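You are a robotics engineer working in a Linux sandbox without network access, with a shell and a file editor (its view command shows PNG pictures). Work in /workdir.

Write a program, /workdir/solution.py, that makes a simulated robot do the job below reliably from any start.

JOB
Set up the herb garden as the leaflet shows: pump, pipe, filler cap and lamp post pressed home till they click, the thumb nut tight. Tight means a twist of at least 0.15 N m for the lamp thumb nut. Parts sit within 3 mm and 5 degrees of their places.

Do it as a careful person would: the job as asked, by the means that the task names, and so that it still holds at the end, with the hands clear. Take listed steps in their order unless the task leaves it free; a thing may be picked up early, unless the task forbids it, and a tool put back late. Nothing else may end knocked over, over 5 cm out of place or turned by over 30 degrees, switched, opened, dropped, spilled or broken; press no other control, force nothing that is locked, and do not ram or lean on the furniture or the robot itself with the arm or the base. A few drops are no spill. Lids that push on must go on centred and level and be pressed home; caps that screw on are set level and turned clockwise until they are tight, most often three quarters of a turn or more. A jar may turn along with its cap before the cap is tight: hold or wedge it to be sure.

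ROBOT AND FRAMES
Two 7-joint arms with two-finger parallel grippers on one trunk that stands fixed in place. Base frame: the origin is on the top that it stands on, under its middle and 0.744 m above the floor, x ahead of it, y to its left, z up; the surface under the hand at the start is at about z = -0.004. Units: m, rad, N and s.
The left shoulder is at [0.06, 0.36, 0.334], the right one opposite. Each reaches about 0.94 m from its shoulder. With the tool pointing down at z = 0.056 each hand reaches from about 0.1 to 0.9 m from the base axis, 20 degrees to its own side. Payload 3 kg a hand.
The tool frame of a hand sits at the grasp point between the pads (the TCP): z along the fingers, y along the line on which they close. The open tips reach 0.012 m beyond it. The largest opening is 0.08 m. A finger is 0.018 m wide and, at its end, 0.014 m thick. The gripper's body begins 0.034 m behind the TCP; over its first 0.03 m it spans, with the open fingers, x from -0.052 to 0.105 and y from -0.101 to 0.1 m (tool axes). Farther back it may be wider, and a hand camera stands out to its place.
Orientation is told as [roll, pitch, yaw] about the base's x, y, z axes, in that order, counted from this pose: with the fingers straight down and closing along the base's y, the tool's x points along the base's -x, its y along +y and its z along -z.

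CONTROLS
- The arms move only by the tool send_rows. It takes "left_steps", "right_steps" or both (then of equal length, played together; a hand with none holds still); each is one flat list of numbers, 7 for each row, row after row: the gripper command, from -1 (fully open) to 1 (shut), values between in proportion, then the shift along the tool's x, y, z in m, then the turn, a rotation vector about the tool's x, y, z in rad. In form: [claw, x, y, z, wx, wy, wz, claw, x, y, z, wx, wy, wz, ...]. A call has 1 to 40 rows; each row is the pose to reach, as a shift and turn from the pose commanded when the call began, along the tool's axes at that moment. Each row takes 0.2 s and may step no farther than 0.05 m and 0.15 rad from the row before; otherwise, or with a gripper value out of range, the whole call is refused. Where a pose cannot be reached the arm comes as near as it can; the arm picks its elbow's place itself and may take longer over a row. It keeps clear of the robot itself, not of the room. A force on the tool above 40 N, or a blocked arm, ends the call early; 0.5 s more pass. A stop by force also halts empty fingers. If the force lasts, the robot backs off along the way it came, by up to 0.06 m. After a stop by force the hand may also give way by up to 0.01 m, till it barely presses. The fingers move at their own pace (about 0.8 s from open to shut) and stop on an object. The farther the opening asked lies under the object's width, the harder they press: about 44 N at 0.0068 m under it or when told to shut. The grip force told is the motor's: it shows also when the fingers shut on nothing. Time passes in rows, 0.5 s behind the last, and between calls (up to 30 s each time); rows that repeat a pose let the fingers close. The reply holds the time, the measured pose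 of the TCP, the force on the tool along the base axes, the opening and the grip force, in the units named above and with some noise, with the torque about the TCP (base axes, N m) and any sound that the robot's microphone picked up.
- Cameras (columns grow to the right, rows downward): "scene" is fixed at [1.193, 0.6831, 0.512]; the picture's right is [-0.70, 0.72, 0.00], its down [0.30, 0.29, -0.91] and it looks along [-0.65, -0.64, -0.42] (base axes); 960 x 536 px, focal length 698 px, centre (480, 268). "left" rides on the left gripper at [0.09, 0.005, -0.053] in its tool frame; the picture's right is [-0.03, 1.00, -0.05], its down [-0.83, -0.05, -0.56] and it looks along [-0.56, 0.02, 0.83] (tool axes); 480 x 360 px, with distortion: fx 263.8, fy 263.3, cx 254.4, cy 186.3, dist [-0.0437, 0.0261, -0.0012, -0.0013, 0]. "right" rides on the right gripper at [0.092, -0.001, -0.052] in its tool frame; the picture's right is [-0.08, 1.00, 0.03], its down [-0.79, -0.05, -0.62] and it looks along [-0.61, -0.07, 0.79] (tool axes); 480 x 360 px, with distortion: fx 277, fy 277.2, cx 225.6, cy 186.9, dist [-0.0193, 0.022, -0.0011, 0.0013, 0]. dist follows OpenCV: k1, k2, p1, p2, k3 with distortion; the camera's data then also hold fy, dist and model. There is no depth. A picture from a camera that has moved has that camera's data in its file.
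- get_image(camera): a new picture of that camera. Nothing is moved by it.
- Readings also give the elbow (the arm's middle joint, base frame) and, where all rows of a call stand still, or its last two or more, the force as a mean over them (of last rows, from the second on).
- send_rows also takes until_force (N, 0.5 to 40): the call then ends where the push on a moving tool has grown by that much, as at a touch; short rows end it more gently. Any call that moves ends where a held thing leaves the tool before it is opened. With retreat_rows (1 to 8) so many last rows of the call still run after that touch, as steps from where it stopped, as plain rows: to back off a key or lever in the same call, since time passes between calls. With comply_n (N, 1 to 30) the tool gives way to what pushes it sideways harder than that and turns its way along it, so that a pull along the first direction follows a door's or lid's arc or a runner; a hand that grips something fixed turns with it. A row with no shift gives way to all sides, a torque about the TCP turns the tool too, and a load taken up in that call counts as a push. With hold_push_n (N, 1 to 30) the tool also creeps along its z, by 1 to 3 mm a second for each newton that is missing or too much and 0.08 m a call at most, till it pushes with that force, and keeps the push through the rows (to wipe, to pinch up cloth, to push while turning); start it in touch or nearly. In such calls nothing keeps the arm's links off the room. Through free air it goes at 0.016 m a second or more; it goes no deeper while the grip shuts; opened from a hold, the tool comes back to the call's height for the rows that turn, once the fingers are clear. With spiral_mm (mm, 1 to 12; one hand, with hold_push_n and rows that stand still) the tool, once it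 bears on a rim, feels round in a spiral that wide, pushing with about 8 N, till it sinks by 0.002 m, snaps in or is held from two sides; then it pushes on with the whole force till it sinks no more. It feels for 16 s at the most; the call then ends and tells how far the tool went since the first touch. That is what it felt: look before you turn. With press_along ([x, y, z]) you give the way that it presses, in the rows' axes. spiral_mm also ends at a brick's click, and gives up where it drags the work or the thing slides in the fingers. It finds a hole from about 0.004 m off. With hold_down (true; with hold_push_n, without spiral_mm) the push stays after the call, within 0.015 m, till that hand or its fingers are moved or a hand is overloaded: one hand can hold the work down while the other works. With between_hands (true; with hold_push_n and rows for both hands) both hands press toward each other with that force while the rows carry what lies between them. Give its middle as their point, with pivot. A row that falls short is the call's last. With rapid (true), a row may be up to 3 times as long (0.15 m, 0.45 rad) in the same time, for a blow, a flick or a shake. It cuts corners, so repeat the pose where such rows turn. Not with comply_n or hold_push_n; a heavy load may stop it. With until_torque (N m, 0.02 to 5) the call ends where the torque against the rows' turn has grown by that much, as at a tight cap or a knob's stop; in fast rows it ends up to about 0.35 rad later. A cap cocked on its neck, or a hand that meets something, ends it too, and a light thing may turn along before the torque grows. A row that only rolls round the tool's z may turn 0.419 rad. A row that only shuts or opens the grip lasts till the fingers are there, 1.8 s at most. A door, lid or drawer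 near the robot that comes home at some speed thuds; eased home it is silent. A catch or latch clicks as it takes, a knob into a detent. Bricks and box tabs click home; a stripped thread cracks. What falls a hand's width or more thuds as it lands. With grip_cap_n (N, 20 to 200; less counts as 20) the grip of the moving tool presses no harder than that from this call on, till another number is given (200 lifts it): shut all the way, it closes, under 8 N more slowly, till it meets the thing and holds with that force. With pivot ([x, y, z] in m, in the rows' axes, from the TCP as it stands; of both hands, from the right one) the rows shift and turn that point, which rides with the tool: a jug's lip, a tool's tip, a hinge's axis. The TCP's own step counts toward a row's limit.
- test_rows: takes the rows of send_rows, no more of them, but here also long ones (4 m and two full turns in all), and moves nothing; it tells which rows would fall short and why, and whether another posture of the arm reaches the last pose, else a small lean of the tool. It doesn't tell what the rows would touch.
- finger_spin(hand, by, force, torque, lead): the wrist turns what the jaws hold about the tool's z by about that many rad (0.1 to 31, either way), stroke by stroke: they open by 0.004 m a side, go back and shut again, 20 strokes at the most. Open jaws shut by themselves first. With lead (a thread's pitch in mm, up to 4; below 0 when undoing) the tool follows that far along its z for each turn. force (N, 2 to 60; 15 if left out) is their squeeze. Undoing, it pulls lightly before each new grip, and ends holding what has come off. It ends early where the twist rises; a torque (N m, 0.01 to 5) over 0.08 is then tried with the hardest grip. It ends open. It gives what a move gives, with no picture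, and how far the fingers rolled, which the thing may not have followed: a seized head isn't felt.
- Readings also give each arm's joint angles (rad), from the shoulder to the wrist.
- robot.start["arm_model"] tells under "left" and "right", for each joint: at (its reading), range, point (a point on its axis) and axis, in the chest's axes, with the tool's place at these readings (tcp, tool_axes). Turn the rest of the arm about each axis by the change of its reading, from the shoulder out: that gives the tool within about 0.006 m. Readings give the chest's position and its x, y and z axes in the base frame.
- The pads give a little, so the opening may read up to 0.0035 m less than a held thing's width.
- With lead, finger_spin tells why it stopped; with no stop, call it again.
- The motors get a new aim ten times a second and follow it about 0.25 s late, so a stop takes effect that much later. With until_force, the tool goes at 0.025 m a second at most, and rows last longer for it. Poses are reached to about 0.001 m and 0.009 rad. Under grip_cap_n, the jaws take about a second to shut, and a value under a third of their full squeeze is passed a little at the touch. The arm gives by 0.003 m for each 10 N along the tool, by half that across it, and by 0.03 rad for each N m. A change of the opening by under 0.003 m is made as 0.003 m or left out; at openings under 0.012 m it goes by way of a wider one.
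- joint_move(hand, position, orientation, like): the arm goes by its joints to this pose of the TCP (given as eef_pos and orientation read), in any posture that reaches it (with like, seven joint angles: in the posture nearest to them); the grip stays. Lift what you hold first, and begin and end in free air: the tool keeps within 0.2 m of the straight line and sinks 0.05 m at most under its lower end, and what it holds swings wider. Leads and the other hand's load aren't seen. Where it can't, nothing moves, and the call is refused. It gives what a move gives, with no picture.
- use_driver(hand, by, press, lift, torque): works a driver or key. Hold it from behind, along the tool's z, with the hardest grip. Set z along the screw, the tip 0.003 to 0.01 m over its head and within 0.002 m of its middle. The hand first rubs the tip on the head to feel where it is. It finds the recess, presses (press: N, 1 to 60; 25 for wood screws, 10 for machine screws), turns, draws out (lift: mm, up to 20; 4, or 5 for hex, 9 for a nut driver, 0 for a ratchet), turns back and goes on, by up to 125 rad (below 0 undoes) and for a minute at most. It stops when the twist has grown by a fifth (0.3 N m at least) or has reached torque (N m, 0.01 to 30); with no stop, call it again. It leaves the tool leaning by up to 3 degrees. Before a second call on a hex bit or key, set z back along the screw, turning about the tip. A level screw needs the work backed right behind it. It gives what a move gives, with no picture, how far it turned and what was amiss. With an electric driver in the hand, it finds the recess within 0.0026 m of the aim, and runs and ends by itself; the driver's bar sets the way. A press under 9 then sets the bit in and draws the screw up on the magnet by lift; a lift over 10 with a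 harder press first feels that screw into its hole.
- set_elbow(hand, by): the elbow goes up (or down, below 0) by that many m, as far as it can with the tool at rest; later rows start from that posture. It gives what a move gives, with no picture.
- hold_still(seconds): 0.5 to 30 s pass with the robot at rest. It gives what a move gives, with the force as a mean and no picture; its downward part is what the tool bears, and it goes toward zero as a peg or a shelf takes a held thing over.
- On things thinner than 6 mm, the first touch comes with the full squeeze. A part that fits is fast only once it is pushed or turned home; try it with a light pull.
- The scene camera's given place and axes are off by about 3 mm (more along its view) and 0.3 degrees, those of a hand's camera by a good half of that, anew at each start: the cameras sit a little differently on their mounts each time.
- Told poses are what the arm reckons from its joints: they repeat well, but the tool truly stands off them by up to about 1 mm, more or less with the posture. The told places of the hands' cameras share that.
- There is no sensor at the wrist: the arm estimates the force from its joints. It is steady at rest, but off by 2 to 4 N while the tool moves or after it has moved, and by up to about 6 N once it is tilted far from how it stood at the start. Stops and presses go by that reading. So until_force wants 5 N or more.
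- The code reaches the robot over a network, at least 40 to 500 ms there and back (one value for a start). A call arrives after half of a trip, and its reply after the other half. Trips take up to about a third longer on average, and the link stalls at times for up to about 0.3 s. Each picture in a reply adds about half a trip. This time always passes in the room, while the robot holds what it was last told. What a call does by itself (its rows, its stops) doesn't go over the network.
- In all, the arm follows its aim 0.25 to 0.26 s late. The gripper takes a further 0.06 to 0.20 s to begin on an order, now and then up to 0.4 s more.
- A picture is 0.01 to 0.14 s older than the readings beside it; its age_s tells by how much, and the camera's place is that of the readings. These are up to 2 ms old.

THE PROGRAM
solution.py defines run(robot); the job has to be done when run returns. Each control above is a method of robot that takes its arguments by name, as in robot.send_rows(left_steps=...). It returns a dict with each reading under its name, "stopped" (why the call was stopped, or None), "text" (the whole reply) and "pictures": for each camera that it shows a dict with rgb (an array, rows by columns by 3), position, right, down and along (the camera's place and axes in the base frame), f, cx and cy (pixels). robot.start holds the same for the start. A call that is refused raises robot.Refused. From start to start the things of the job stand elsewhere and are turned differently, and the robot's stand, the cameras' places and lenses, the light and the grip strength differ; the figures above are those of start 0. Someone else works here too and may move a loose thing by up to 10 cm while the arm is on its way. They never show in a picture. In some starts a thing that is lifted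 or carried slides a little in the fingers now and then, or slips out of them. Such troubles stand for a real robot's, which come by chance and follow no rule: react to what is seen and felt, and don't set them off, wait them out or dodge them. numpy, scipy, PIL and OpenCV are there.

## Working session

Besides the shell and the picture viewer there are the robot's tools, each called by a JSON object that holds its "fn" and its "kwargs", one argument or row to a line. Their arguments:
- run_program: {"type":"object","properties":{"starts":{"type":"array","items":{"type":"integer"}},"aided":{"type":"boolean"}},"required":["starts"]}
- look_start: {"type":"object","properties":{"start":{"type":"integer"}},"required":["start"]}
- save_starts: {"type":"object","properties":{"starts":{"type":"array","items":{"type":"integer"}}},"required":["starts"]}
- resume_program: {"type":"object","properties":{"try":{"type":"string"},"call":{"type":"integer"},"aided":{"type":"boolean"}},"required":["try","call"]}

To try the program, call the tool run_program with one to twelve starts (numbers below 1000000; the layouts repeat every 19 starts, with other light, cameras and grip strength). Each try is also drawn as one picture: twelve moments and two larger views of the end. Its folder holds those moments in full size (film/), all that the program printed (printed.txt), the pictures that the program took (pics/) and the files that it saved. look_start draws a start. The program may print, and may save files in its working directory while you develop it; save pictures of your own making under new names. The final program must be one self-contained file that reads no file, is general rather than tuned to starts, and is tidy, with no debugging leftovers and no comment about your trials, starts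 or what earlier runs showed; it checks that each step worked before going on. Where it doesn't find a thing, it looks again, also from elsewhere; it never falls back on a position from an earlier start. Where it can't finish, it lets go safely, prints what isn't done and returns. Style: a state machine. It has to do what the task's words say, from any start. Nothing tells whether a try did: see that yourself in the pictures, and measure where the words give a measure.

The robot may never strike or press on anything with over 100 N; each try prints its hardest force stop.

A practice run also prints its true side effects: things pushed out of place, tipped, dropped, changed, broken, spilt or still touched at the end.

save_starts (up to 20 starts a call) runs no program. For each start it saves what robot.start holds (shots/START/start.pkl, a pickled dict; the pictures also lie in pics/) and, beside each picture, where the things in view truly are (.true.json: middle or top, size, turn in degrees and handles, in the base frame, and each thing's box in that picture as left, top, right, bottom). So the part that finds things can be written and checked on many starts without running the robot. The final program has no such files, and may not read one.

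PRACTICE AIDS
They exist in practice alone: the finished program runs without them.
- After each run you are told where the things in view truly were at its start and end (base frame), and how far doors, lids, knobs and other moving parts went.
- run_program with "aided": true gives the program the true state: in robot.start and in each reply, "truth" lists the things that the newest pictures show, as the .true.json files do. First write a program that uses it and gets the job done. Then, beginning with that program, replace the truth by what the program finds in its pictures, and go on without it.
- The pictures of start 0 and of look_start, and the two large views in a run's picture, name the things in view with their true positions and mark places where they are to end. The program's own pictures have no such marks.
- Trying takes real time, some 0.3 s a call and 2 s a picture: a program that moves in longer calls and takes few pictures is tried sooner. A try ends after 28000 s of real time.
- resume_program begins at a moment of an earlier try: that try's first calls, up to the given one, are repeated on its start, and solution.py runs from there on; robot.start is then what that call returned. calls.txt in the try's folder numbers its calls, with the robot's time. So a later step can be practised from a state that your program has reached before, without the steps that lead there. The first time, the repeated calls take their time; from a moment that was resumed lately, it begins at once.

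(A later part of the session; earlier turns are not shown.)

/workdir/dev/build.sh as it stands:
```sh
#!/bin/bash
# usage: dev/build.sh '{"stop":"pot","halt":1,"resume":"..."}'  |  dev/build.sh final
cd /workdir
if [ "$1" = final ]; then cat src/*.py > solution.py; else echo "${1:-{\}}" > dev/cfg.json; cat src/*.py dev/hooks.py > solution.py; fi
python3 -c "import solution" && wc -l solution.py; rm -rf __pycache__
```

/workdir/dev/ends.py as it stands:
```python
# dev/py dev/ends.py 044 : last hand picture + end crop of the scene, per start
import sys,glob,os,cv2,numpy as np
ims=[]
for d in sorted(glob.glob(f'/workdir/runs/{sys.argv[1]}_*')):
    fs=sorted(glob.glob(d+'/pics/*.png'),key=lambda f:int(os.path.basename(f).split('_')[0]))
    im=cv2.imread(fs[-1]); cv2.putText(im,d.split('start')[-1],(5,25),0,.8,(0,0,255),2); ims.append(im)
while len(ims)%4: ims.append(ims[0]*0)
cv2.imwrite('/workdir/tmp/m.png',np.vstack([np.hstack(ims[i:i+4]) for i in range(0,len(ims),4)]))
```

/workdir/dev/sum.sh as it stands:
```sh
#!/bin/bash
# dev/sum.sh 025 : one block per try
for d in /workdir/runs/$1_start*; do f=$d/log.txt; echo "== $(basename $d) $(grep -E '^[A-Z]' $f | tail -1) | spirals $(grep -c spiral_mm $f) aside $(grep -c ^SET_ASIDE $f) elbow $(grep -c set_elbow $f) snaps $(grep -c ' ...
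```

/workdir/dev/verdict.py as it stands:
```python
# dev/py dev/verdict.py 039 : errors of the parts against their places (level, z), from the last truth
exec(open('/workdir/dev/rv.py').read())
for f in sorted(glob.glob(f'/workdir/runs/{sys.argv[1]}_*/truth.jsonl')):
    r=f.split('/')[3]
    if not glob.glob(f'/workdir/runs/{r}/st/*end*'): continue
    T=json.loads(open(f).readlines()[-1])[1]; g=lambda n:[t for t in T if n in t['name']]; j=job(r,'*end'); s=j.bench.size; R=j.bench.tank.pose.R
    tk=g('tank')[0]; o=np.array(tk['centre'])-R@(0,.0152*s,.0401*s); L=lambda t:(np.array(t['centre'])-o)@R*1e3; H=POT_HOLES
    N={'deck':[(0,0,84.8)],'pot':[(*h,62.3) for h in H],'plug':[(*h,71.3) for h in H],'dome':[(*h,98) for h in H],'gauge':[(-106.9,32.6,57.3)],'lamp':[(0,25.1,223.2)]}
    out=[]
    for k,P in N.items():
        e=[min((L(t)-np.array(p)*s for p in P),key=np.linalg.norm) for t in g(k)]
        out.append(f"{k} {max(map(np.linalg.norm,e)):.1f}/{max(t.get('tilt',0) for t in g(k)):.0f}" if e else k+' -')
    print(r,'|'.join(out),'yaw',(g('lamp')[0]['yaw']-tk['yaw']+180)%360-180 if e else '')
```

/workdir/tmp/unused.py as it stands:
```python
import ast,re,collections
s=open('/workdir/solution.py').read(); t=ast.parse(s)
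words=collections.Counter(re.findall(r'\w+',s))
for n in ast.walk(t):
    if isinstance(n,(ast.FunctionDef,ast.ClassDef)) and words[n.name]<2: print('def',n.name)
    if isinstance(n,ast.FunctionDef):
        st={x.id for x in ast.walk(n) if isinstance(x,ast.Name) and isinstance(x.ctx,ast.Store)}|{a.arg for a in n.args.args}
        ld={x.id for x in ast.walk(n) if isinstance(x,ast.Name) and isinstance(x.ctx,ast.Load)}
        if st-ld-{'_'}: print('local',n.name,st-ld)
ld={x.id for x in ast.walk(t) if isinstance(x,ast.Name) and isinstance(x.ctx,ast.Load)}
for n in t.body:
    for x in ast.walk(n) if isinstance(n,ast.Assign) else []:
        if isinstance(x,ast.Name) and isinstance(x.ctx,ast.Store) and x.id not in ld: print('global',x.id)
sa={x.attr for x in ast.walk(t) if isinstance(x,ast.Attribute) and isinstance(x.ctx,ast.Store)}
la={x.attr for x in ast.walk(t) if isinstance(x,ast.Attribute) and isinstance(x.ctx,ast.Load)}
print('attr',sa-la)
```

{"fn": "run_program", "kwargs": {
  "starts": [123,127,325,307,352,303,306,333],
  "aided": true
}}

```text
start 123: the program ran to its end; ended at 1083 s after 512 calls; force stops 0; side effects: none; picture: runs/053_start123/film.png
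truly, at the start (base frame, m): herb garden tank middle [0.465, -0.022, 0.038], turned 93.0 degrees; planting deck middle [0.586, -0.422, 0.017], turned -5.0 degrees; net pot middle [0.57, -0.287, 0.027], turned 88.0 degrees; seed plug middle [0.693, -0.243, 0.032]; sprouting dome middle [0.699, -0.333, 0.021], turned 103.0 degrees; net pot middle [0.679, -0.05, 0.027], turned -78.0 degrees; seed plug middle [0.732, -0.258, 0.032]; sprouting dome middle [0.628, -0.312, 0.021], turned -10.0 degrees; net pot middle [0.654, 0.02, 0.027], turned -49.0 degrees; seed plug middle [0.624, -0.259, 0.032]; sprouting dome middle [0.472, -0.301, 0.021], turned -27.0 degrees; net pot middle [0.628, 0.11, 0.027], turned -54.0 degrees; seed plug middle [0.406, -0.193, 0.028]; sprouting dome middle [0.675, -0.118, 0.021], turned -168.0 degrees; water gauge middle [0.538, 0.229, 0.039], turned 174.0 degrees; grow lamp middle [0.499, 0.324, 0.013], turned -167.0 degrees
truly, at the end (base frame, m): herb garden tank middle [0.465, -0.022, 0.038], turned 93.0 degrees; planting deck middle [0.48, -0.022, 0.081], turned 92.0 degrees; net pot middle [0.505, -0.114, 0.06], turned 75.0 degrees; seed plug middle [0.5, 0.01, 0.068]; sprouting dome middle [0.505, -0.114, 0.094], turned 135.0 degrees; net pot middle [0.503, -0.051, 0.06], turned -135.0 degrees; seed plug middle [0.503, -0.051, 0.068]; sprouting dome middle [0.503, -0.051, 0.094], turned 67.0 degrees; net pot middle [0.501, 0.01, 0.06], turned 59.0 degrees; seed plug middle [0.505, -0.114, 0.069]; sprouting dome middle [0.5, 0.01, 0.094], turned -10.0 degrees; net pot middle [0.498, 0.071, 0.06], turned -22.0 degrees; seed plug middle [0.498, 0.07, 0.068]; sprouting dome middle [0.497, 0.071, 0.094], turned -136.0 degrees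; water gauge middle [0.452, -0.127, 0.055], turned -153.0 degrees; grow lamp middle [0.455, -0.024, 0.217], turned 91.0 degrees
The nut is tight
The lamp stands 1.4 degrees off the tank's line
The herb garden is set up

start 127: the program ran to its end; ended at 1157 s after 565 calls; force stops 0; side effects: none; picture: runs/053_start127/film.png
truly, at the start (base frame, m): herb garden tank middle [0.49, 0.034, 0.038], turned -78.0 degrees; planting deck middle [0.67, -0.324, 0.017], turned 11.0 degrees; net pot middle [0.59, 0.454, 0.027], turned 147.0 degrees; seed plug middle [0.68, 0.3, 0.032]; sprouting dome middle [0.794, -0.186, 0.021], turned -129.0 degrees; net pot middle [0.674, 0.027, 0.028], turned -153.0 degrees; seed plug middle [0.665, -0.17, 0.032]; sprouting dome middle [0.639, 0.17, 0.022], turned 141.0 degrees; net pot middle [0.62, -0.221, 0.027], turned 152.0 degrees; seed plug middle [0.617, -0.152, 0.032]; sprouting dome middle [0.708, -0.029, 0.022], turned 65.0 degrees; net pot middle [0.705, -0.204, 0.027], turned 24.0 degrees; seed plug middle [0.442, -0.168, 0.028]; sprouting dome middle [0.453, -0.336, 0.017], turned -161.0 degrees; water gauge middle [0.775, -0.132, 0.039], turned 29.0 degrees; grow lamp middle [0.462, 0.377, 0.013], turned -167.0 degrees
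truly, at the end (base frame, m): herb garden tank middle [0.49, 0.034, 0.038], turned -78.0 degrees; planting deck middle [0.475, 0.032, 0.081], turned -78.0 degrees; net pot middle [0.435, 0.117, 0.06], turned -124.0 degrees; seed plug middle [0.435, 0.117, 0.069]; sprouting dome middle [0.459, -0.003, 0.095], turned 152.0 degrees; net pot middle [0.447, 0.058, 0.06], turned -96.0 degrees; seed plug middle [0.471, -0.063, 0.069]; sprouting dome middle [0.435, 0.118, 0.095], turned 122.0 degrees; net pot middle [0.472, -0.063, 0.06], turned 148.0 degrees; seed plug middle [0.447, 0.058, 0.069]; sprouting dome middle [0.448, 0.058, 0.095], turned 105.0 degrees; net pot middle [0.459, -0.003, 0.06], turned -25.0 degrees; seed plug middle [0.459, -0.003, 0.069]; sprouting dome middle [0.472, -0.063, 0.095], turned -166.0 degrees; water gauge middle [0.485, 0.14, 0.055], turned 11.0 degrees; grow lamp middle [0.5, 0.036, 0.217], turned -79.0 degrees
The nut is tight
The lamp stands 0.3 degrees off the tank's line
The herb garden is set up

start 325: the program ran to its end; ended at 949 s after 511 calls; force stops 0; side effects: none; picture: runs/053_start325/film.png
truly, at the start (base frame, m): herb garden tank middle [0.491, -0.118, 0.032], turned 87.0 degrees; planting deck middle [0.551, -0.501, 0.012], turned -12.0 degrees; net pot middle [0.675, -0.184, 0.022], turned -20.0 degrees; seed plug middle [0.7, -0.342, 0.026]; sprouting dome middle [0.689, -0.396, 0.016], turned -142.0 degrees; net pot middle [0.542, -0.384, 0.022], turned 25.0 degrees; seed plug middle [0.608, -0.321, 0.026]; sprouting dome middle [0.687, -0.118, 0.016], turned -177.0 degrees; net pot middle [0.632, -0.237, 0.022], turned -52.0 degrees; seed plug middle [0.524, -0.334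, 0.026]; sprouting dome middle [0.606, -0.379, 0.016], turned -95.0 degrees; net pot middle [0.732, -0.05, 0.022], turned 90.0 degrees; seed plug middle [0.418, -0.358, 0.026]; sprouting dome middle [0.35, -0.415, 0.012], turned 88.0 degrees; water gauge middle [0.713, 0.134, 0.033], turned -54.0 degrees; grow lamp middle [0.555, 0.231, 0.008], turned 172.0 degrees
truly, at the end (base frame, m): herb garden tank middle [0.491, -0.118, 0.032], turned 87.0 degrees; planting deck middle [0.506, -0.118, 0.074], turned 87.0 degrees; net pot middle [0.529, -0.089, 0.053], turned -52.0 degrees; seed plug middle [0.526, -0.148, 0.062]; sprouting dome middle [0.529, -0.089, 0.087], turned -116.0 degrees; net pot middle [0.523, -0.209, 0.053], turned 7.0 degrees; seed plug middle [0.532, -0.029, 0.062]; sprouting dome middle [0.531, -0.029, 0.087], turned -150.0 degrees; net pot middle [0.526, -0.148, 0.053], turned -99.0 degrees; seed plug middle [0.529, -0.089, 0.062]; sprouting dome middle [0.525, -0.148, 0.087], turned -37.0 degrees; net pot middle [0.532, -0.029, 0.053], turned 147.0 degrees; seed plug middle [0.523, -0.209, 0.062]; sprouting dome middle [0.523, -0.209, 0.087], turned 41.0 degrees; water gauge middle [0.47, -0.217, 0.048], turned -87.0 degrees; grow lamp middle [0.481, -0.118, 0.205], turned 87.0 degrees
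The nut is tight
The lamp stands 0.6 degrees off the tank's line
The herb garden is set up

start 307: the program ran to its end; ended at 1340 s after 710 calls; force stops 0; side effects: none; picture: runs/053_start307/film.png
truly, at the start (base frame, m): herb garden tank middle [0.383, -0.024, 0.034], turned 100.0 degrees; planting deck middle [0.462, -0.432, 0.013], turned 6.0 degrees; net pot middle [0.614, -0.163, 0.023], turned -139.0 degrees; seed plug middle [0.667, 0.175, 0.028]; sprouting dome middle [0.626, -0.025, 0.017], turned 169.0 degrees; net pot middle [0.527, -0.328, 0.023], turned 53.0 degrees; seed plug middle [0.516, -0.279, 0.028]; sprouting dome middle [0.345, -0.328, 0.017], turned 125.0 degrees; net pot middle [0.61, -0.33, 0.023], turned -32.0 degrees; seed plug middle [0.445, -0.274, 0.028]; sprouting dome middle [0.427, -0.321, 0.017], turned -80.0 degrees; net pot middle [0.607, 0.035, 0.023], turned 104.0 degrees; seed plug middle [0.31, -0.195, 0.024]; sprouting dome middle [0.627, -0.088, 0.017], turned -109.0 degrees; water gauge middle [0.546, -0.254, 0.035], turned -18.0 degrees; grow lamp middle [0.501, 0.322, 0.009], turned 178.0 degrees
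truly, at the end (base frame, m): herb garden tank middle [0.382, -0.024, 0.034], turned 100.0 degrees; planting deck middle [0.397, -0.022, 0.078], turned 100.0 degrees; net pot middle [0.412, 0.012, 0.056], turned -160.0 degrees; seed plug middle [0.402, 0.072, 0.065]; sprouting dome middle [0.403, 0.072, 0.091], turned 162.0 degrees; net pot middle [0.424, -0.048, 0.056], turned 18.0 degrees; seed plug middle [0.435, -0.11, 0.065]; sprouting dome middle [0.436, -0.11, 0.091], turned 165.0 degrees; net pot middle [0.435, -0.11, 0.056], turned -19.0 degrees; seed plug middle [0.424, -0.048, 0.065]; sprouting dome middle [0.424, -0.048, 0.091], turned -10.0 degrees; net pot middle [0.403, 0.072, 0.056], turned 118.0 degrees; seed plug middle [0.412, 0.012, 0.065]; sprouting dome middle [0.413, 0.012, 0.091], turned -101.0 degrees; water gauge middle [0.383, -0.13, 0.051], turned -24.0 degrees; grow lamp middle [0.373, -0.027, 0.213], turned 98.0 degrees
Trouble in CARRY: the pot has slipped out
Trouble in GRASP: the fingers did not close on the pot
Trouble in APPROACH: the pot is gone
Trouble in GRASP: the fingers did not close on the pot
The nut is tight
The lamp stands 1.4 degrees off the tank's line
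The herb garden is set up

start 352: the program ran to its end; ended at 1115 s after 589 calls; force stops 0; side effects: none; picture: runs/053_start352/film.png
truly, at the start (base frame, m): herb garden tank middle [0.435, -0.045, 0.04], turned 109.0 degrees; planting deck middle [0.61, -0.398, 0.016], turned 11.0 degrees; net pot middle [0.582, 0.291, 0.028], turned 9.0 degrees; seed plug middle [0.701, -0.197, 0.033]; sprouting dome middle [0.684, -0.264, 0.021], turned -56.0 degrees; net pot middle [0.467, -0.324, 0.028], turned 123.0 degrees; seed plug middle [0.596, -0.23, 0.033]; sprouting dome middle [0.553, -0.304, 0.021], turned 18.0 degrees; net pot middle [0.636, 0.044, 0.028], turned -156.0 degrees; seed plug middle [0.517, -0.228, 0.033]; sprouting dome middle [0.691, -0.111, 0.021], turned -9.0 degrees; net pot middle [0.654, 0.113, 0.028], turned -53.0 degrees; seed plug middle [0.474, -0.257, 0.033]; sprouting dome middle [0.691, -0.02, 0.021], turned -6.0 degrees; water gauge middle [0.651, 0.271, 0.041], turned -171.0 degrees; grow lamp middle [0.436, 0.316, 0.013], turned -164.0 degrees
truly, at the end (base frame, m): herb garden tank middle [0.434, -0.045, 0.04], turned 108.0 degrees; planting deck middle [0.45, -0.04, 0.086], turned 108.0 degrees; net pot middle [0.442, 0.062, 0.063], turned 28.0 degrees; seed plug middle [0.442, 0.062, 0.072]; sprouting dome middle [0.484, -0.063, 0.1], turned 7.0 degrees; net pot middle [0.503, -0.127, 0.063], turned 144.0 degrees; seed plug middle [0.483, -0.063, 0.072]; sprouting dome middle [0.503, -0.126, 0.1], turned 52.0 degrees; net pot middle [0.483, -0.063, 0.063], turned 163.0 degrees; seed plug middle [0.462, -0.001, 0.072]; sprouting dome middle [0.462, -0.001, 0.1], turned 25.0 degrees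; net pot middle [0.462, -0.001, 0.063], turned -109.0 degrees; seed plug middle [0.503, -0.127, 0.072]; sprouting dome middle [0.442, 0.061, 0.1], turned -17.0 degrees; water gauge middle [0.454, -0.157, 0.058], turned 132.0 degrees; grow lamp middle [0.424, -0.049, 0.231], turned 107.0 degrees
The nut is tight
The lamp stands 0.8 degrees off the tank's line
The herb garden is set up

start 303: the program ran to its end; ended at 1050 s after 532 calls; force stops 0; side effects: none; picture: runs/053_start303/film.png
truly, at the start (base frame, m): herb garden tank middle [0.55, -0.021, 0.037], turned -86.0 degrees; planting deck middle [0.669, -0.418, 0.015], turned 14.0 degrees; net pot middle [0.722, -0.098, 0.026], turned -45.0 degrees; seed plug middle [0.739, -0.233, 0.031]; sprouting dome middle [0.746, -0.297, 0.02], turned 28.0 degrees; net pot middle [0.679, -0.019, 0.026], turned -8.0 degrees; seed plug middle [0.683, -0.228, 0.031]; sprouting dome middle [0.65, 0.377, 0.02], turned 168.0 degrees; net pot middle [0.574, -0.338, 0.026], turned 128.0 degrees; seed plug middle [0.575, -0.265, 0.031]; sprouting dome middle [0.515, -0.348, 0.02], turned 131.0 degrees; net pot middle [0.648, 0.114, 0.026], turned 160.0 degrees; seed plug middle [0.43, -0.16, 0.027]; sprouting dome middle [0.69, 0.057, 0.02], turned 66.0 degrees; water gauge middle [0.675, 0.284, 0.038], turned -7.0 degrees; grow lamp middle [0.473, 0.359, 0.012], turned -52.0 degrees
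truly, at the end (base frame, m): herb garden tank middle [0.55, -0.021, 0.037], turned -86.0 degrees; planting deck middle [0.536, -0.023, 0.081], turned -86.0 degrees; net pot middle [0.516, -0.056, 0.06], turned -72.0 degrees; seed plug middle [0.516, -0.056, 0.068]; sprouting dome middle [0.516, -0.056, 0.095], turned 62.0 degrees; net pot middle [0.512, 0.007, 0.06], turned 100.0 degrees; seed plug middle [0.512, 0.007, 0.068]; sprouting dome middle [0.507, 0.07, 0.095], turned 151.0 degrees; net pot middle [0.52, -0.119, 0.06], turned 58.0 degrees; seed plug middle [0.52, -0.119, 0.068]; sprouting dome middle [0.52, -0.119, 0.095], turned 166.0 degrees; net pot middle [0.508, 0.07, 0.06], turned 150.0 degrees; seed plug middle [0.509, 0.07, 0.068]; sprouting dome middle [0.512, 0.006, 0.095], turned 145.0 degrees; water gauge middle [0.561, 0.085, 0.054], turned 12.0 degrees; grow lamp middle [0.56, -0.021, 0.22], turned -87.0 degrees
The nut is tight
The lamp stands 0.2 degrees off the tank's line
The herb garden is set up

start 306: the program ran to its end; ended at 894 s after 509 calls; force stops 0; side effects: none; picture: runs/053_start306/film.png
truly, at the start (base frame, m): herb garden tank middle [0.491, -0.118, 0.032], turned 87.0 degrees; planting deck middle [0.551, -0.501, 0.012], turned -12.0 degrees; net pot middle [0.675, -0.184, 0.022], turned -20.0 degrees; seed plug middle [0.7, -0.342, 0.026]; sprouting dome middle [0.689, -0.396, 0.016], turned -142.0 degrees; net pot middle [0.542, -0.384, 0.022], turned 25.0 degrees; seed plug middle [0.608, -0.321, 0.026]; sprouting dome middle [0.687, -0.118, 0.016], turned -177.0 degrees; net pot middle [0.632, -0.237, 0.022], turned -52.0 degrees; seed plug middle [0.524, -0.334, 0.026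]; sprouting dome middle [0.606, -0.379, 0.016], turned -95.0 degrees; net pot middle [0.732, -0.05, 0.022], turned 90.0 degrees; seed plug middle [0.418, -0.358, 0.026]; sprouting dome middle [0.35, -0.415, 0.012], turned 88.0 degrees; water gauge middle [0.713, 0.134, 0.033], turned -54.0 degrees; grow lamp middle [0.555, 0.231, 0.008], turned 172.0 degrees
truly, at the end (base frame, m): herb garden tank middle [0.49, -0.118, 0.032], turned 87.0 degrees; planting deck middle [0.504, -0.119, 0.074], turned 87.0 degrees; net pot middle [0.526, -0.09, 0.053], turned -48.0 degrees; seed plug middle [0.524, -0.149, 0.062]; sprouting dome middle [0.523, -0.149, 0.087], turned -85.0 degrees; net pot middle [0.52, -0.209, 0.053], turned 97.0 degrees; seed plug middle [0.53, -0.03, 0.062]; sprouting dome middle [0.529, -0.03, 0.087], turned -165.0 degrees; net pot middle [0.523, -0.149, 0.053], turned -97.0 degrees; seed plug middle [0.526, -0.09, 0.062]; sprouting dome middle [0.525, -0.09, 0.087], turned -68.0 degrees; net pot middle [0.53, -0.03, 0.053], turned 43.0 degrees; seed plug middle [0.52, -0.209, 0.062]; sprouting dome middle [0.52, -0.209, 0.087], turned 40.0 degrees; water gauge middle [0.468, -0.218, 0.048], turned -132.0 degrees; grow lamp middle [0.481, -0.118, 0.205], turned 86.0 degrees
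The nut is tight
The lamp stands 1.2 degrees off the tank's line
The herb garden is set up

start 333: the program ran to its end; ended at 1075 s after 572 calls; force stops 0; side effects: none; picture: runs/053_start333/film.png
truly, at the start (base frame, m): herb garden tank middle [0.435, -0.045, 0.04], turned 109.0 degrees; planting deck middle [0.61, -0.398, 0.016], turned 11.0 degrees; net pot middle [0.582, 0.291, 0.028], turned 9.0 degrees; seed plug middle [0.701, -0.197, 0.033]; sprouting dome middle [0.684, -0.264, 0.021], turned -56.0 degrees; net pot middle [0.467, -0.324, 0.028], turned 123.0 degrees; seed plug middle [0.596, -0.23, 0.033]; sprouting dome middle [0.553, -0.304, 0.021], turned 18.0 degrees; net pot middle [0.636, 0.044, 0.028], turned -156.0 degrees; seed plug middle [0.517, -0.228, 0.033]; sprouting dome middle [0.691, -0.111, 0.021], turned -9.0 degrees; net pot middle [0.654, 0.113, 0.028], turned -53.0 degrees; seed plug middle [0.474, -0.257, 0.033]; sprouting dome middle [0.691, -0.02, 0.021], turned -6.0 degrees; water gauge middle [0.651, 0.271, 0.041], turned -171.0 degrees; grow lamp middle [0.436, 0.316, 0.013], turned -164.0 degrees
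truly, at the end (base frame, m): herb garden tank middle [0.434, -0.045, 0.04], turned 108.0 degrees; planting deck middle [0.449, -0.04, 0.086], turned 109.0 degrees; net pot middle [0.439, 0.061, 0.063], turned 43.0 degrees; seed plug middle [0.439, 0.061, 0.072]; sprouting dome middle [0.481, -0.063, 0.1], turned 8.0 degrees; net pot middle [0.503, -0.127, 0.063], turned 126.0 degrees; seed plug middle [0.482, -0.063, 0.072]; sprouting dome middle [0.503, -0.126, 0.1], turned 52.0 degrees; net pot middle [0.482, -0.063, 0.063], turned 165.0 degrees; seed plug middle [0.46, 0.0, 0.072]; sprouting dome middle [0.46, 0.0, 0.1], turned 25.0 degrees; net pot middle [0.46, 0.0, 0.063], turned -110.0 degrees; seed plug middle [0.503, -0.127, 0.072]; sprouting dome middle [0.439, 0.062, 0.1], turned -17.0 degrees; water gauge middle [0.453, -0.156, 0.058], turned 128.0 degrees; grow lamp middle [0.424, -0.049, 0.231], turned 108.0 degrees
The nut is tight
The lamp stands 0.6 degrees off the tank's line
The herb garden is set up
```

```bash
cd /workdir; dev/sum.sh 053; dev/py dev/verdict.py 053; dev/py dev/ends.py 053
```

```text
== 053_start123 FINISH - call 511 t1078 wall1966 | spirals 0 aside 0 elbow 0 snaps 4
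== 053_start127 FINISH - call 564 t1153 wall2027 | spirals 0 aside 2 elbow 0 snaps 4
== 053_start303 FINISH - call 531 t1046 wall1940 | spirals 0 aside 0 elbow 1 snaps 4
== 053_start306 FINISH - call 508 t890 wall1710 | spirals 0 aside 0 elbow 2 snaps 4
== 053_start307 FINISH - call 709 t1336 wall2306 | spirals 0 aside 0 elbow 1 snaps 4
    CARRY pot 165   166 t292 L n13  p(578.5,38.1,225.4) F(0,1,0) w14.5 g0.3 >> heard: thud stopped in row 7 (left hand): the held thing left the tool; the commanded pose is now the measured one
    CARRY pot 165 !! TROUBLE the pot has slipped out
    SURVEY pot 171     size 0.978 table -5.3 missing {'pot': 1} (-2.0,-1.3,-1.9)(0.47,-0.02,0.02) (2.0,1.0,1.2)(-0.07,0.27,0.15)
    GRASP pot 243 !! TROUBLE the fingers did not close on the pot
    APPROACH pot 272 !! TROUBLE the pot is gone
    GRASP pot 317 !! TROUBLE the fingers did not close on the pot
    SURVEY pot 325     size 0.978 table -5.3 missing {'pot': 1} (-2.0,-1.3,-1.9)(0.47,-0.02,0.02) (2.0,1.0,1.2)(-0.07,0.27,0.15)
== 053_start325 FINISH - call 510 t944 wall1822 | spirals 0 aside 0 elbow 0 snaps 4
== 053_start333 FINISH - call 571 t1071 wall1983 | spirals 0 aside 2 elbow 0 snaps 4
== 053_start352 FINISH - call 588 t1110 wall2044 | spirals 0 aside 2 elbow 2 snaps 5
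053_start123 deck 0.9/0|pot 1.8/0|plug 2.1/0|dome 1.8/0|gauge 1.0/0|lamp 1.7/0 yaw -2.0
053_start127 deck 1.2/0|pot 1.7/0|plug 1.8/0|dome 1.7/0|gauge 1.2/0|lamp 1.2/0 yaw -1.0
053_start303 deck 1.6/0|pot 2.1/0|plug 2.4/0|dome 2.4/0|gauge 1.5/0|lamp 0.9/0 yaw -1.0
053_start306 deck 0.5/0|pot 1.0/0|plug 1.0/0|dome 1.9/0|gauge 0.6/0|lamp 0.6/0 yaw -1.0
053_start307 deck 0.7/0|pot 1.6/0|plug 1.7/0|dome 2.6/0|gauge 0.4/0|lamp 1.5/0 yaw -2.0
053_start325 deck 1.0/0|pot 2.0/0|plug 2.1/0|dome 1.5/0|gauge 1.1/0|lamp 0.8/0 yaw 0.0
053_start333 deck 0.7/0|pot 1.5/0|plug 1.6/0|dome 1.6/0|gauge 1.1/0|lamp 0.8/0 yaw 0.0
053_start352 deck 1.2/0|pot 2.4/0|plug 2.5/0|dome 2.6/0|gauge 1.8/0|lamp 0.8/0 yaw -1.0
```

View /workdir/tmp/m.png

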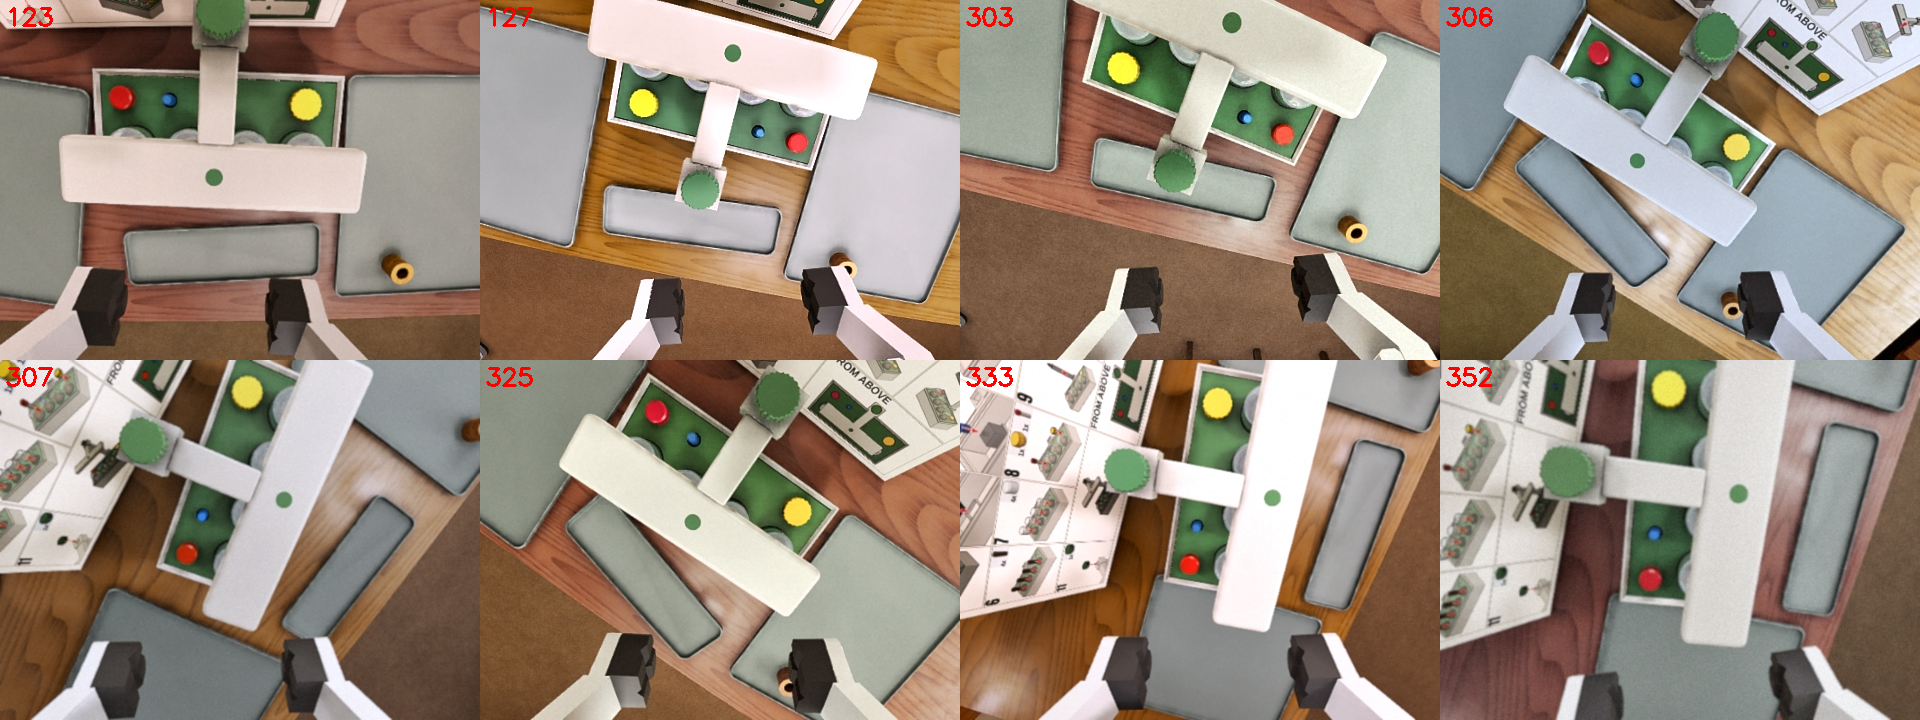

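```bash
cd /workdir; awk '/^[A-Z]/{st=$1" "$2} /heard/{print st,$0}' runs/053_start352/log.txt | cut -c1-170; echo; awk '/^CARRY pot call 165/{p=1} /^CHOOSE plug/{exit} p' runs/053_start307/log.txt | grep -E '^[A-Z!]|choice|missing|grip_cap|fit settle|until_force' | cut -c1-170 | head -90
```

```text
PRESS pump   101 t211 R n22 {'until_force': 22} p(436.5,-106.6,62.3) F(-1,-3,-0) w8.6 g40 >> heard: snap stopped in row 10 (right hand): the force on the tool changed by 
PRESS pipe   153 t307 R n25 {'until_force': 30} p(437.2,-106.1,90.7) F(2,-0,0) w11.2 g39 >> heard: snap, pop stopped in row 15 (right hand): the force on the tool changed
CHECK pipe   154 t308 R n2  p(437.2,-106.1,90.6) F(1,-1,-1) w17.2 g0 >> heard: snap
PRESS cap   471 t790 L n22 {'until_force': 22} p(387.5,45.9,92.5) F(-1,2,1) w34.8 g39 >> heard: snap stopped in row 11 (left hand): the force on the tool changed by as mu
PRESS post   531 t889 R n21 {'until_force': 22} p(371.5,-66.3,234.9) F(-4,-6,0) w14.6 g39 >> heard: snap stopped in row 9 (right hand): the force on the tool changed by a

CARRY pot call 165 t290 wall522
!! TROUBLE the pot has slipped out
RECOVER pot call 166 t292 wall525
SURVEY pot call 171 t298 wall529
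    size 0.978 table -5.3 missing {'pot': 1} (-2.0,-1.3,-1.9)(0.47,-0.02,0.02) (2.0,1.0,1.2)(-0.07,0.27,0.15)
SEEK pot call 192 t324 wall553
    missing {} fallen pot(641,24,18)tilt75 s0.63
CHOOSE pot call 209 t355 wall654
APPROACH pot call 209 t355 wall656
    fit settle pot s0.80 d(0.6,0.8,0.1) a(-0.0,0.0,-0.0) -> p(609.4,-330.5,-1.3) tilt0.0
    fit settle pot s0.82 d(-0.3,-0.2,0.8) a(-0.0,0.0,0.0) -> p(609.1,-330.7,-0.6) tilt0.0
GRASP pot call 217 t395 wall684
    choice right cost1.8 carry w37.0 open51 gc0.0 tool(609.1,-330.7,54.1) polar(0.05,0.55,0.05,-0.00,0.00,-0.05)
  219 t399 R n9 {'until_force': 6} p(609.0,-330.9,54.8) F(-1,0,2) w51.3 g0
  220 t401 R n2 {'grip_cap_n': 20} p(609.2,-330.8,55.0) F(-1,0,2) w35.7 g17
CARRY pot call 221 t402 wall692
INSERT pot call 225 t408 wall701
  227 t412 R n8 {'until_force': 6} p(433.2,-111.5,120.5) F(-0,-0,2) w35.4 g15
  228 t415 R n9 {'until_force': 6} p(433.2,-111.4,95.0) F(-1,-0,2) w35.4 g15
  229 t417 R n9 {'until_force': 6} p(433.5,-110.6,87.7) F(0,-1,3) w35.1 g16 >> stopped in row 8 (right hand): the force on the tool changed by as much as was asked; the c
CHECK pot call 229 t417 wall713
CHOOSE pot call 232 t420 wall717
APPROACH pot call 232 t420 wall719
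    fit settle pot s0.59 d(1.1,2.2,0.1) a(0.0,0.4,0.2) -> p(619.2,29.0,11.5) tilt75.2
    fit settle pot s0.55 d(-0.3,-0.5,3.0) a(0.1,0.2,-0.9) -> p(619.0,28.9,14.5) tilt75.3
    fit settle pot s0.54 d(-0.0,0.0,0.1) a(-0.0,-0.2,-0.0) -> p(618.9,29.0,14.6) tilt75.1
GRASP pot call 243 t440 wall741
    choice left cost18.3 set_aside w48.4 open62 gc3.0 tool(642.1,26.1,26.4) polar(-0.52,0.67,0.03,0.10,-0.24,-0.39)
  245 t447 L n9 {'until_force': 6} p(642.3,25.8,26.1) F(-0,0,0) w62.1 g0
  246 t449 L n2 {'grip_cap_n': 20} p(642.1,25.7,27.7) F(-0,-1,2) w31.9 g17
!! TROUBLE the fingers did not close on the pot
RECOVER pot call 246 t449 wall748
SURVEY pot call 251 t455 wall756
    size 0.978 table -5.3 missing {} (-2.0,-1.3,-1.9)(0.47,-0.02,0.02) (2.0,1.0,1.2)(-0.07,0.27,0.15)
CHOOSE pot call 272 t483 wall783
APPROACH pot call 272 t483 wall785
    fit settle pot s0.41 d(1.5,-1.9,-0.0) a(1.2,7.1,-1.7) -> p(620.0,27.8,17.5) tilt82.3
!! TROUBLE the pot is gone
RECOVER pot call 279 t495 wall796
SURVEY pot call 284 t501 wall800
    size 0.978 table -5.3 missing {} (-2.0,-1.3,-1.9)(0.47,-0.02,0.02) (2.0,1.0,1.2)(-0.07,0.27,0.15)
CHOOSE pot call 306 t528 wall824
APPROACH pot call 306 t528 wall825
    fit settle pot s0.44 d(1.3,-1.0,-0.0) a(-0.1,-0.2,2.1) -> p(621.1,26.0,17.4) tilt82.1
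    fit settle pot s0.30 d(0.6,-0.9,2.3) a(-0.3,-2.6,-2.6) -> p(622.1,26.2,18.6) tilt79.5
    fit settle pot s0.55 d(-0.0,-0.1,0.0) a(0.0,0.4,-0.3) -> p(626.3,31.1,14.1) tilt72.0
GRASP pot call 317 t548 wall847
    choice left cost26.3 set_aside w48.4 open62 gc3.3 tool(649.3,29.7,28.6) polar(-0.51,0.68,0.03,0.14,-0.28,-0.34)
  319 t554 L n9 {'until_force': 6} p(649.1,29.4,27.7) F(-0,0,0) w62.6 g0.1
  320 t557 L n2 {'grip_cap_n': 20} p(649.1,29.4,28.5) F(-1,0,2) w31.6 g16
!! TROUBLE the fingers did not close on the pot
RECOVER pot call 320 t557 wall855
SURVEY pot call 325 t563 wall861
    size 0.978 table -5.3 missing {'pot': 1} (-2.0,-1.3,-1.9)(0.47,-0.02,0.02) (2.0,1.0,1.2)(-0.07,0.27,0.15)
SEEK pot call 346 t587 wall885
    missing {} fallen pot(639,27,21)tilt0 s0.63
CHOOSE pot call 363 t620 wall1002
APPROACH pot call 363 t620 wall1003
    fit settle pot s0.75 d(0.5,1.7,0.3) a(0.0,0.0,0.0) -> p(639.6,28.8,-3.1) tilt0.0
    fit settle pot s0.74 d(0.1,-0.2,3.4) a(0.0,-0.0,-0.0) -> p(639.7,28.6,0.3) tilt0.0
    fit settle pot s0.70 d(0.0,0.0,0.2) a(0.0,-0.0,-0.0) -> p(639.7,28.7,0.5) tilt0.0
GRASP pot call 373 t660 wall1036
    choice left cost2.0 carry w37.0 open51 gc0.0 tool(639.7,28.7,55.2) polar(-0.52,0.67,0.06,0.00,-0.00,-0.00)
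  375 t668 L n9 {'until_force': 6} p(640.0,29.0,57.1) F(0,0,1) w50.8 g0
  376 t669 L n2 {'grip_cap_n': 20} p(639.9,29.1,57.2) F(0,0,2) w36.5 g17
CARRY pot call 377 t671 wall1044
INSERT pot call 381 t676 wall1052
  383 t680 L n8 {'until_force': 6} p(403.3,72.6,121.8) F(-0,-0,0) w36.5 g17
  384 t683 L n9 {'until_force': 6} p(403.4,72.6,96.2) F(1,1,1) w36.5 g17
  385 t685 L n9 {'until_force': 6} p(403.5,72.4,89.8) F(0,0,1) w36.5 g17 >> stopped in row 8 (left hand): the force on the tool changed by as much as was asked; the comma
CHECK pot call 385 t685 wall1062
```

```bash
cd /workdir; cp -r src tmp/src_053; dev/build.sh final; python3 tmp/unused.py; awk 'length>110' solution.py; grep -n -E 'open\(|truth|pickle|import' solution.py; md5sum solution.py
```

```text
2179 solution.py
def __matmul__
local settle {'self'}
local take {'self'}
attr set()
13:import collections
14:import enum
15:import functools
16:import itertools
17:import math
19:import cv2
20:import numpy as np
21:from scipy import fft
22:from scipy.spatial import cKDTree
23:from scipy.spatial.transform import Rotation
454e2a3ba5ebc940f67b752ce59f7efa  solution.py
```

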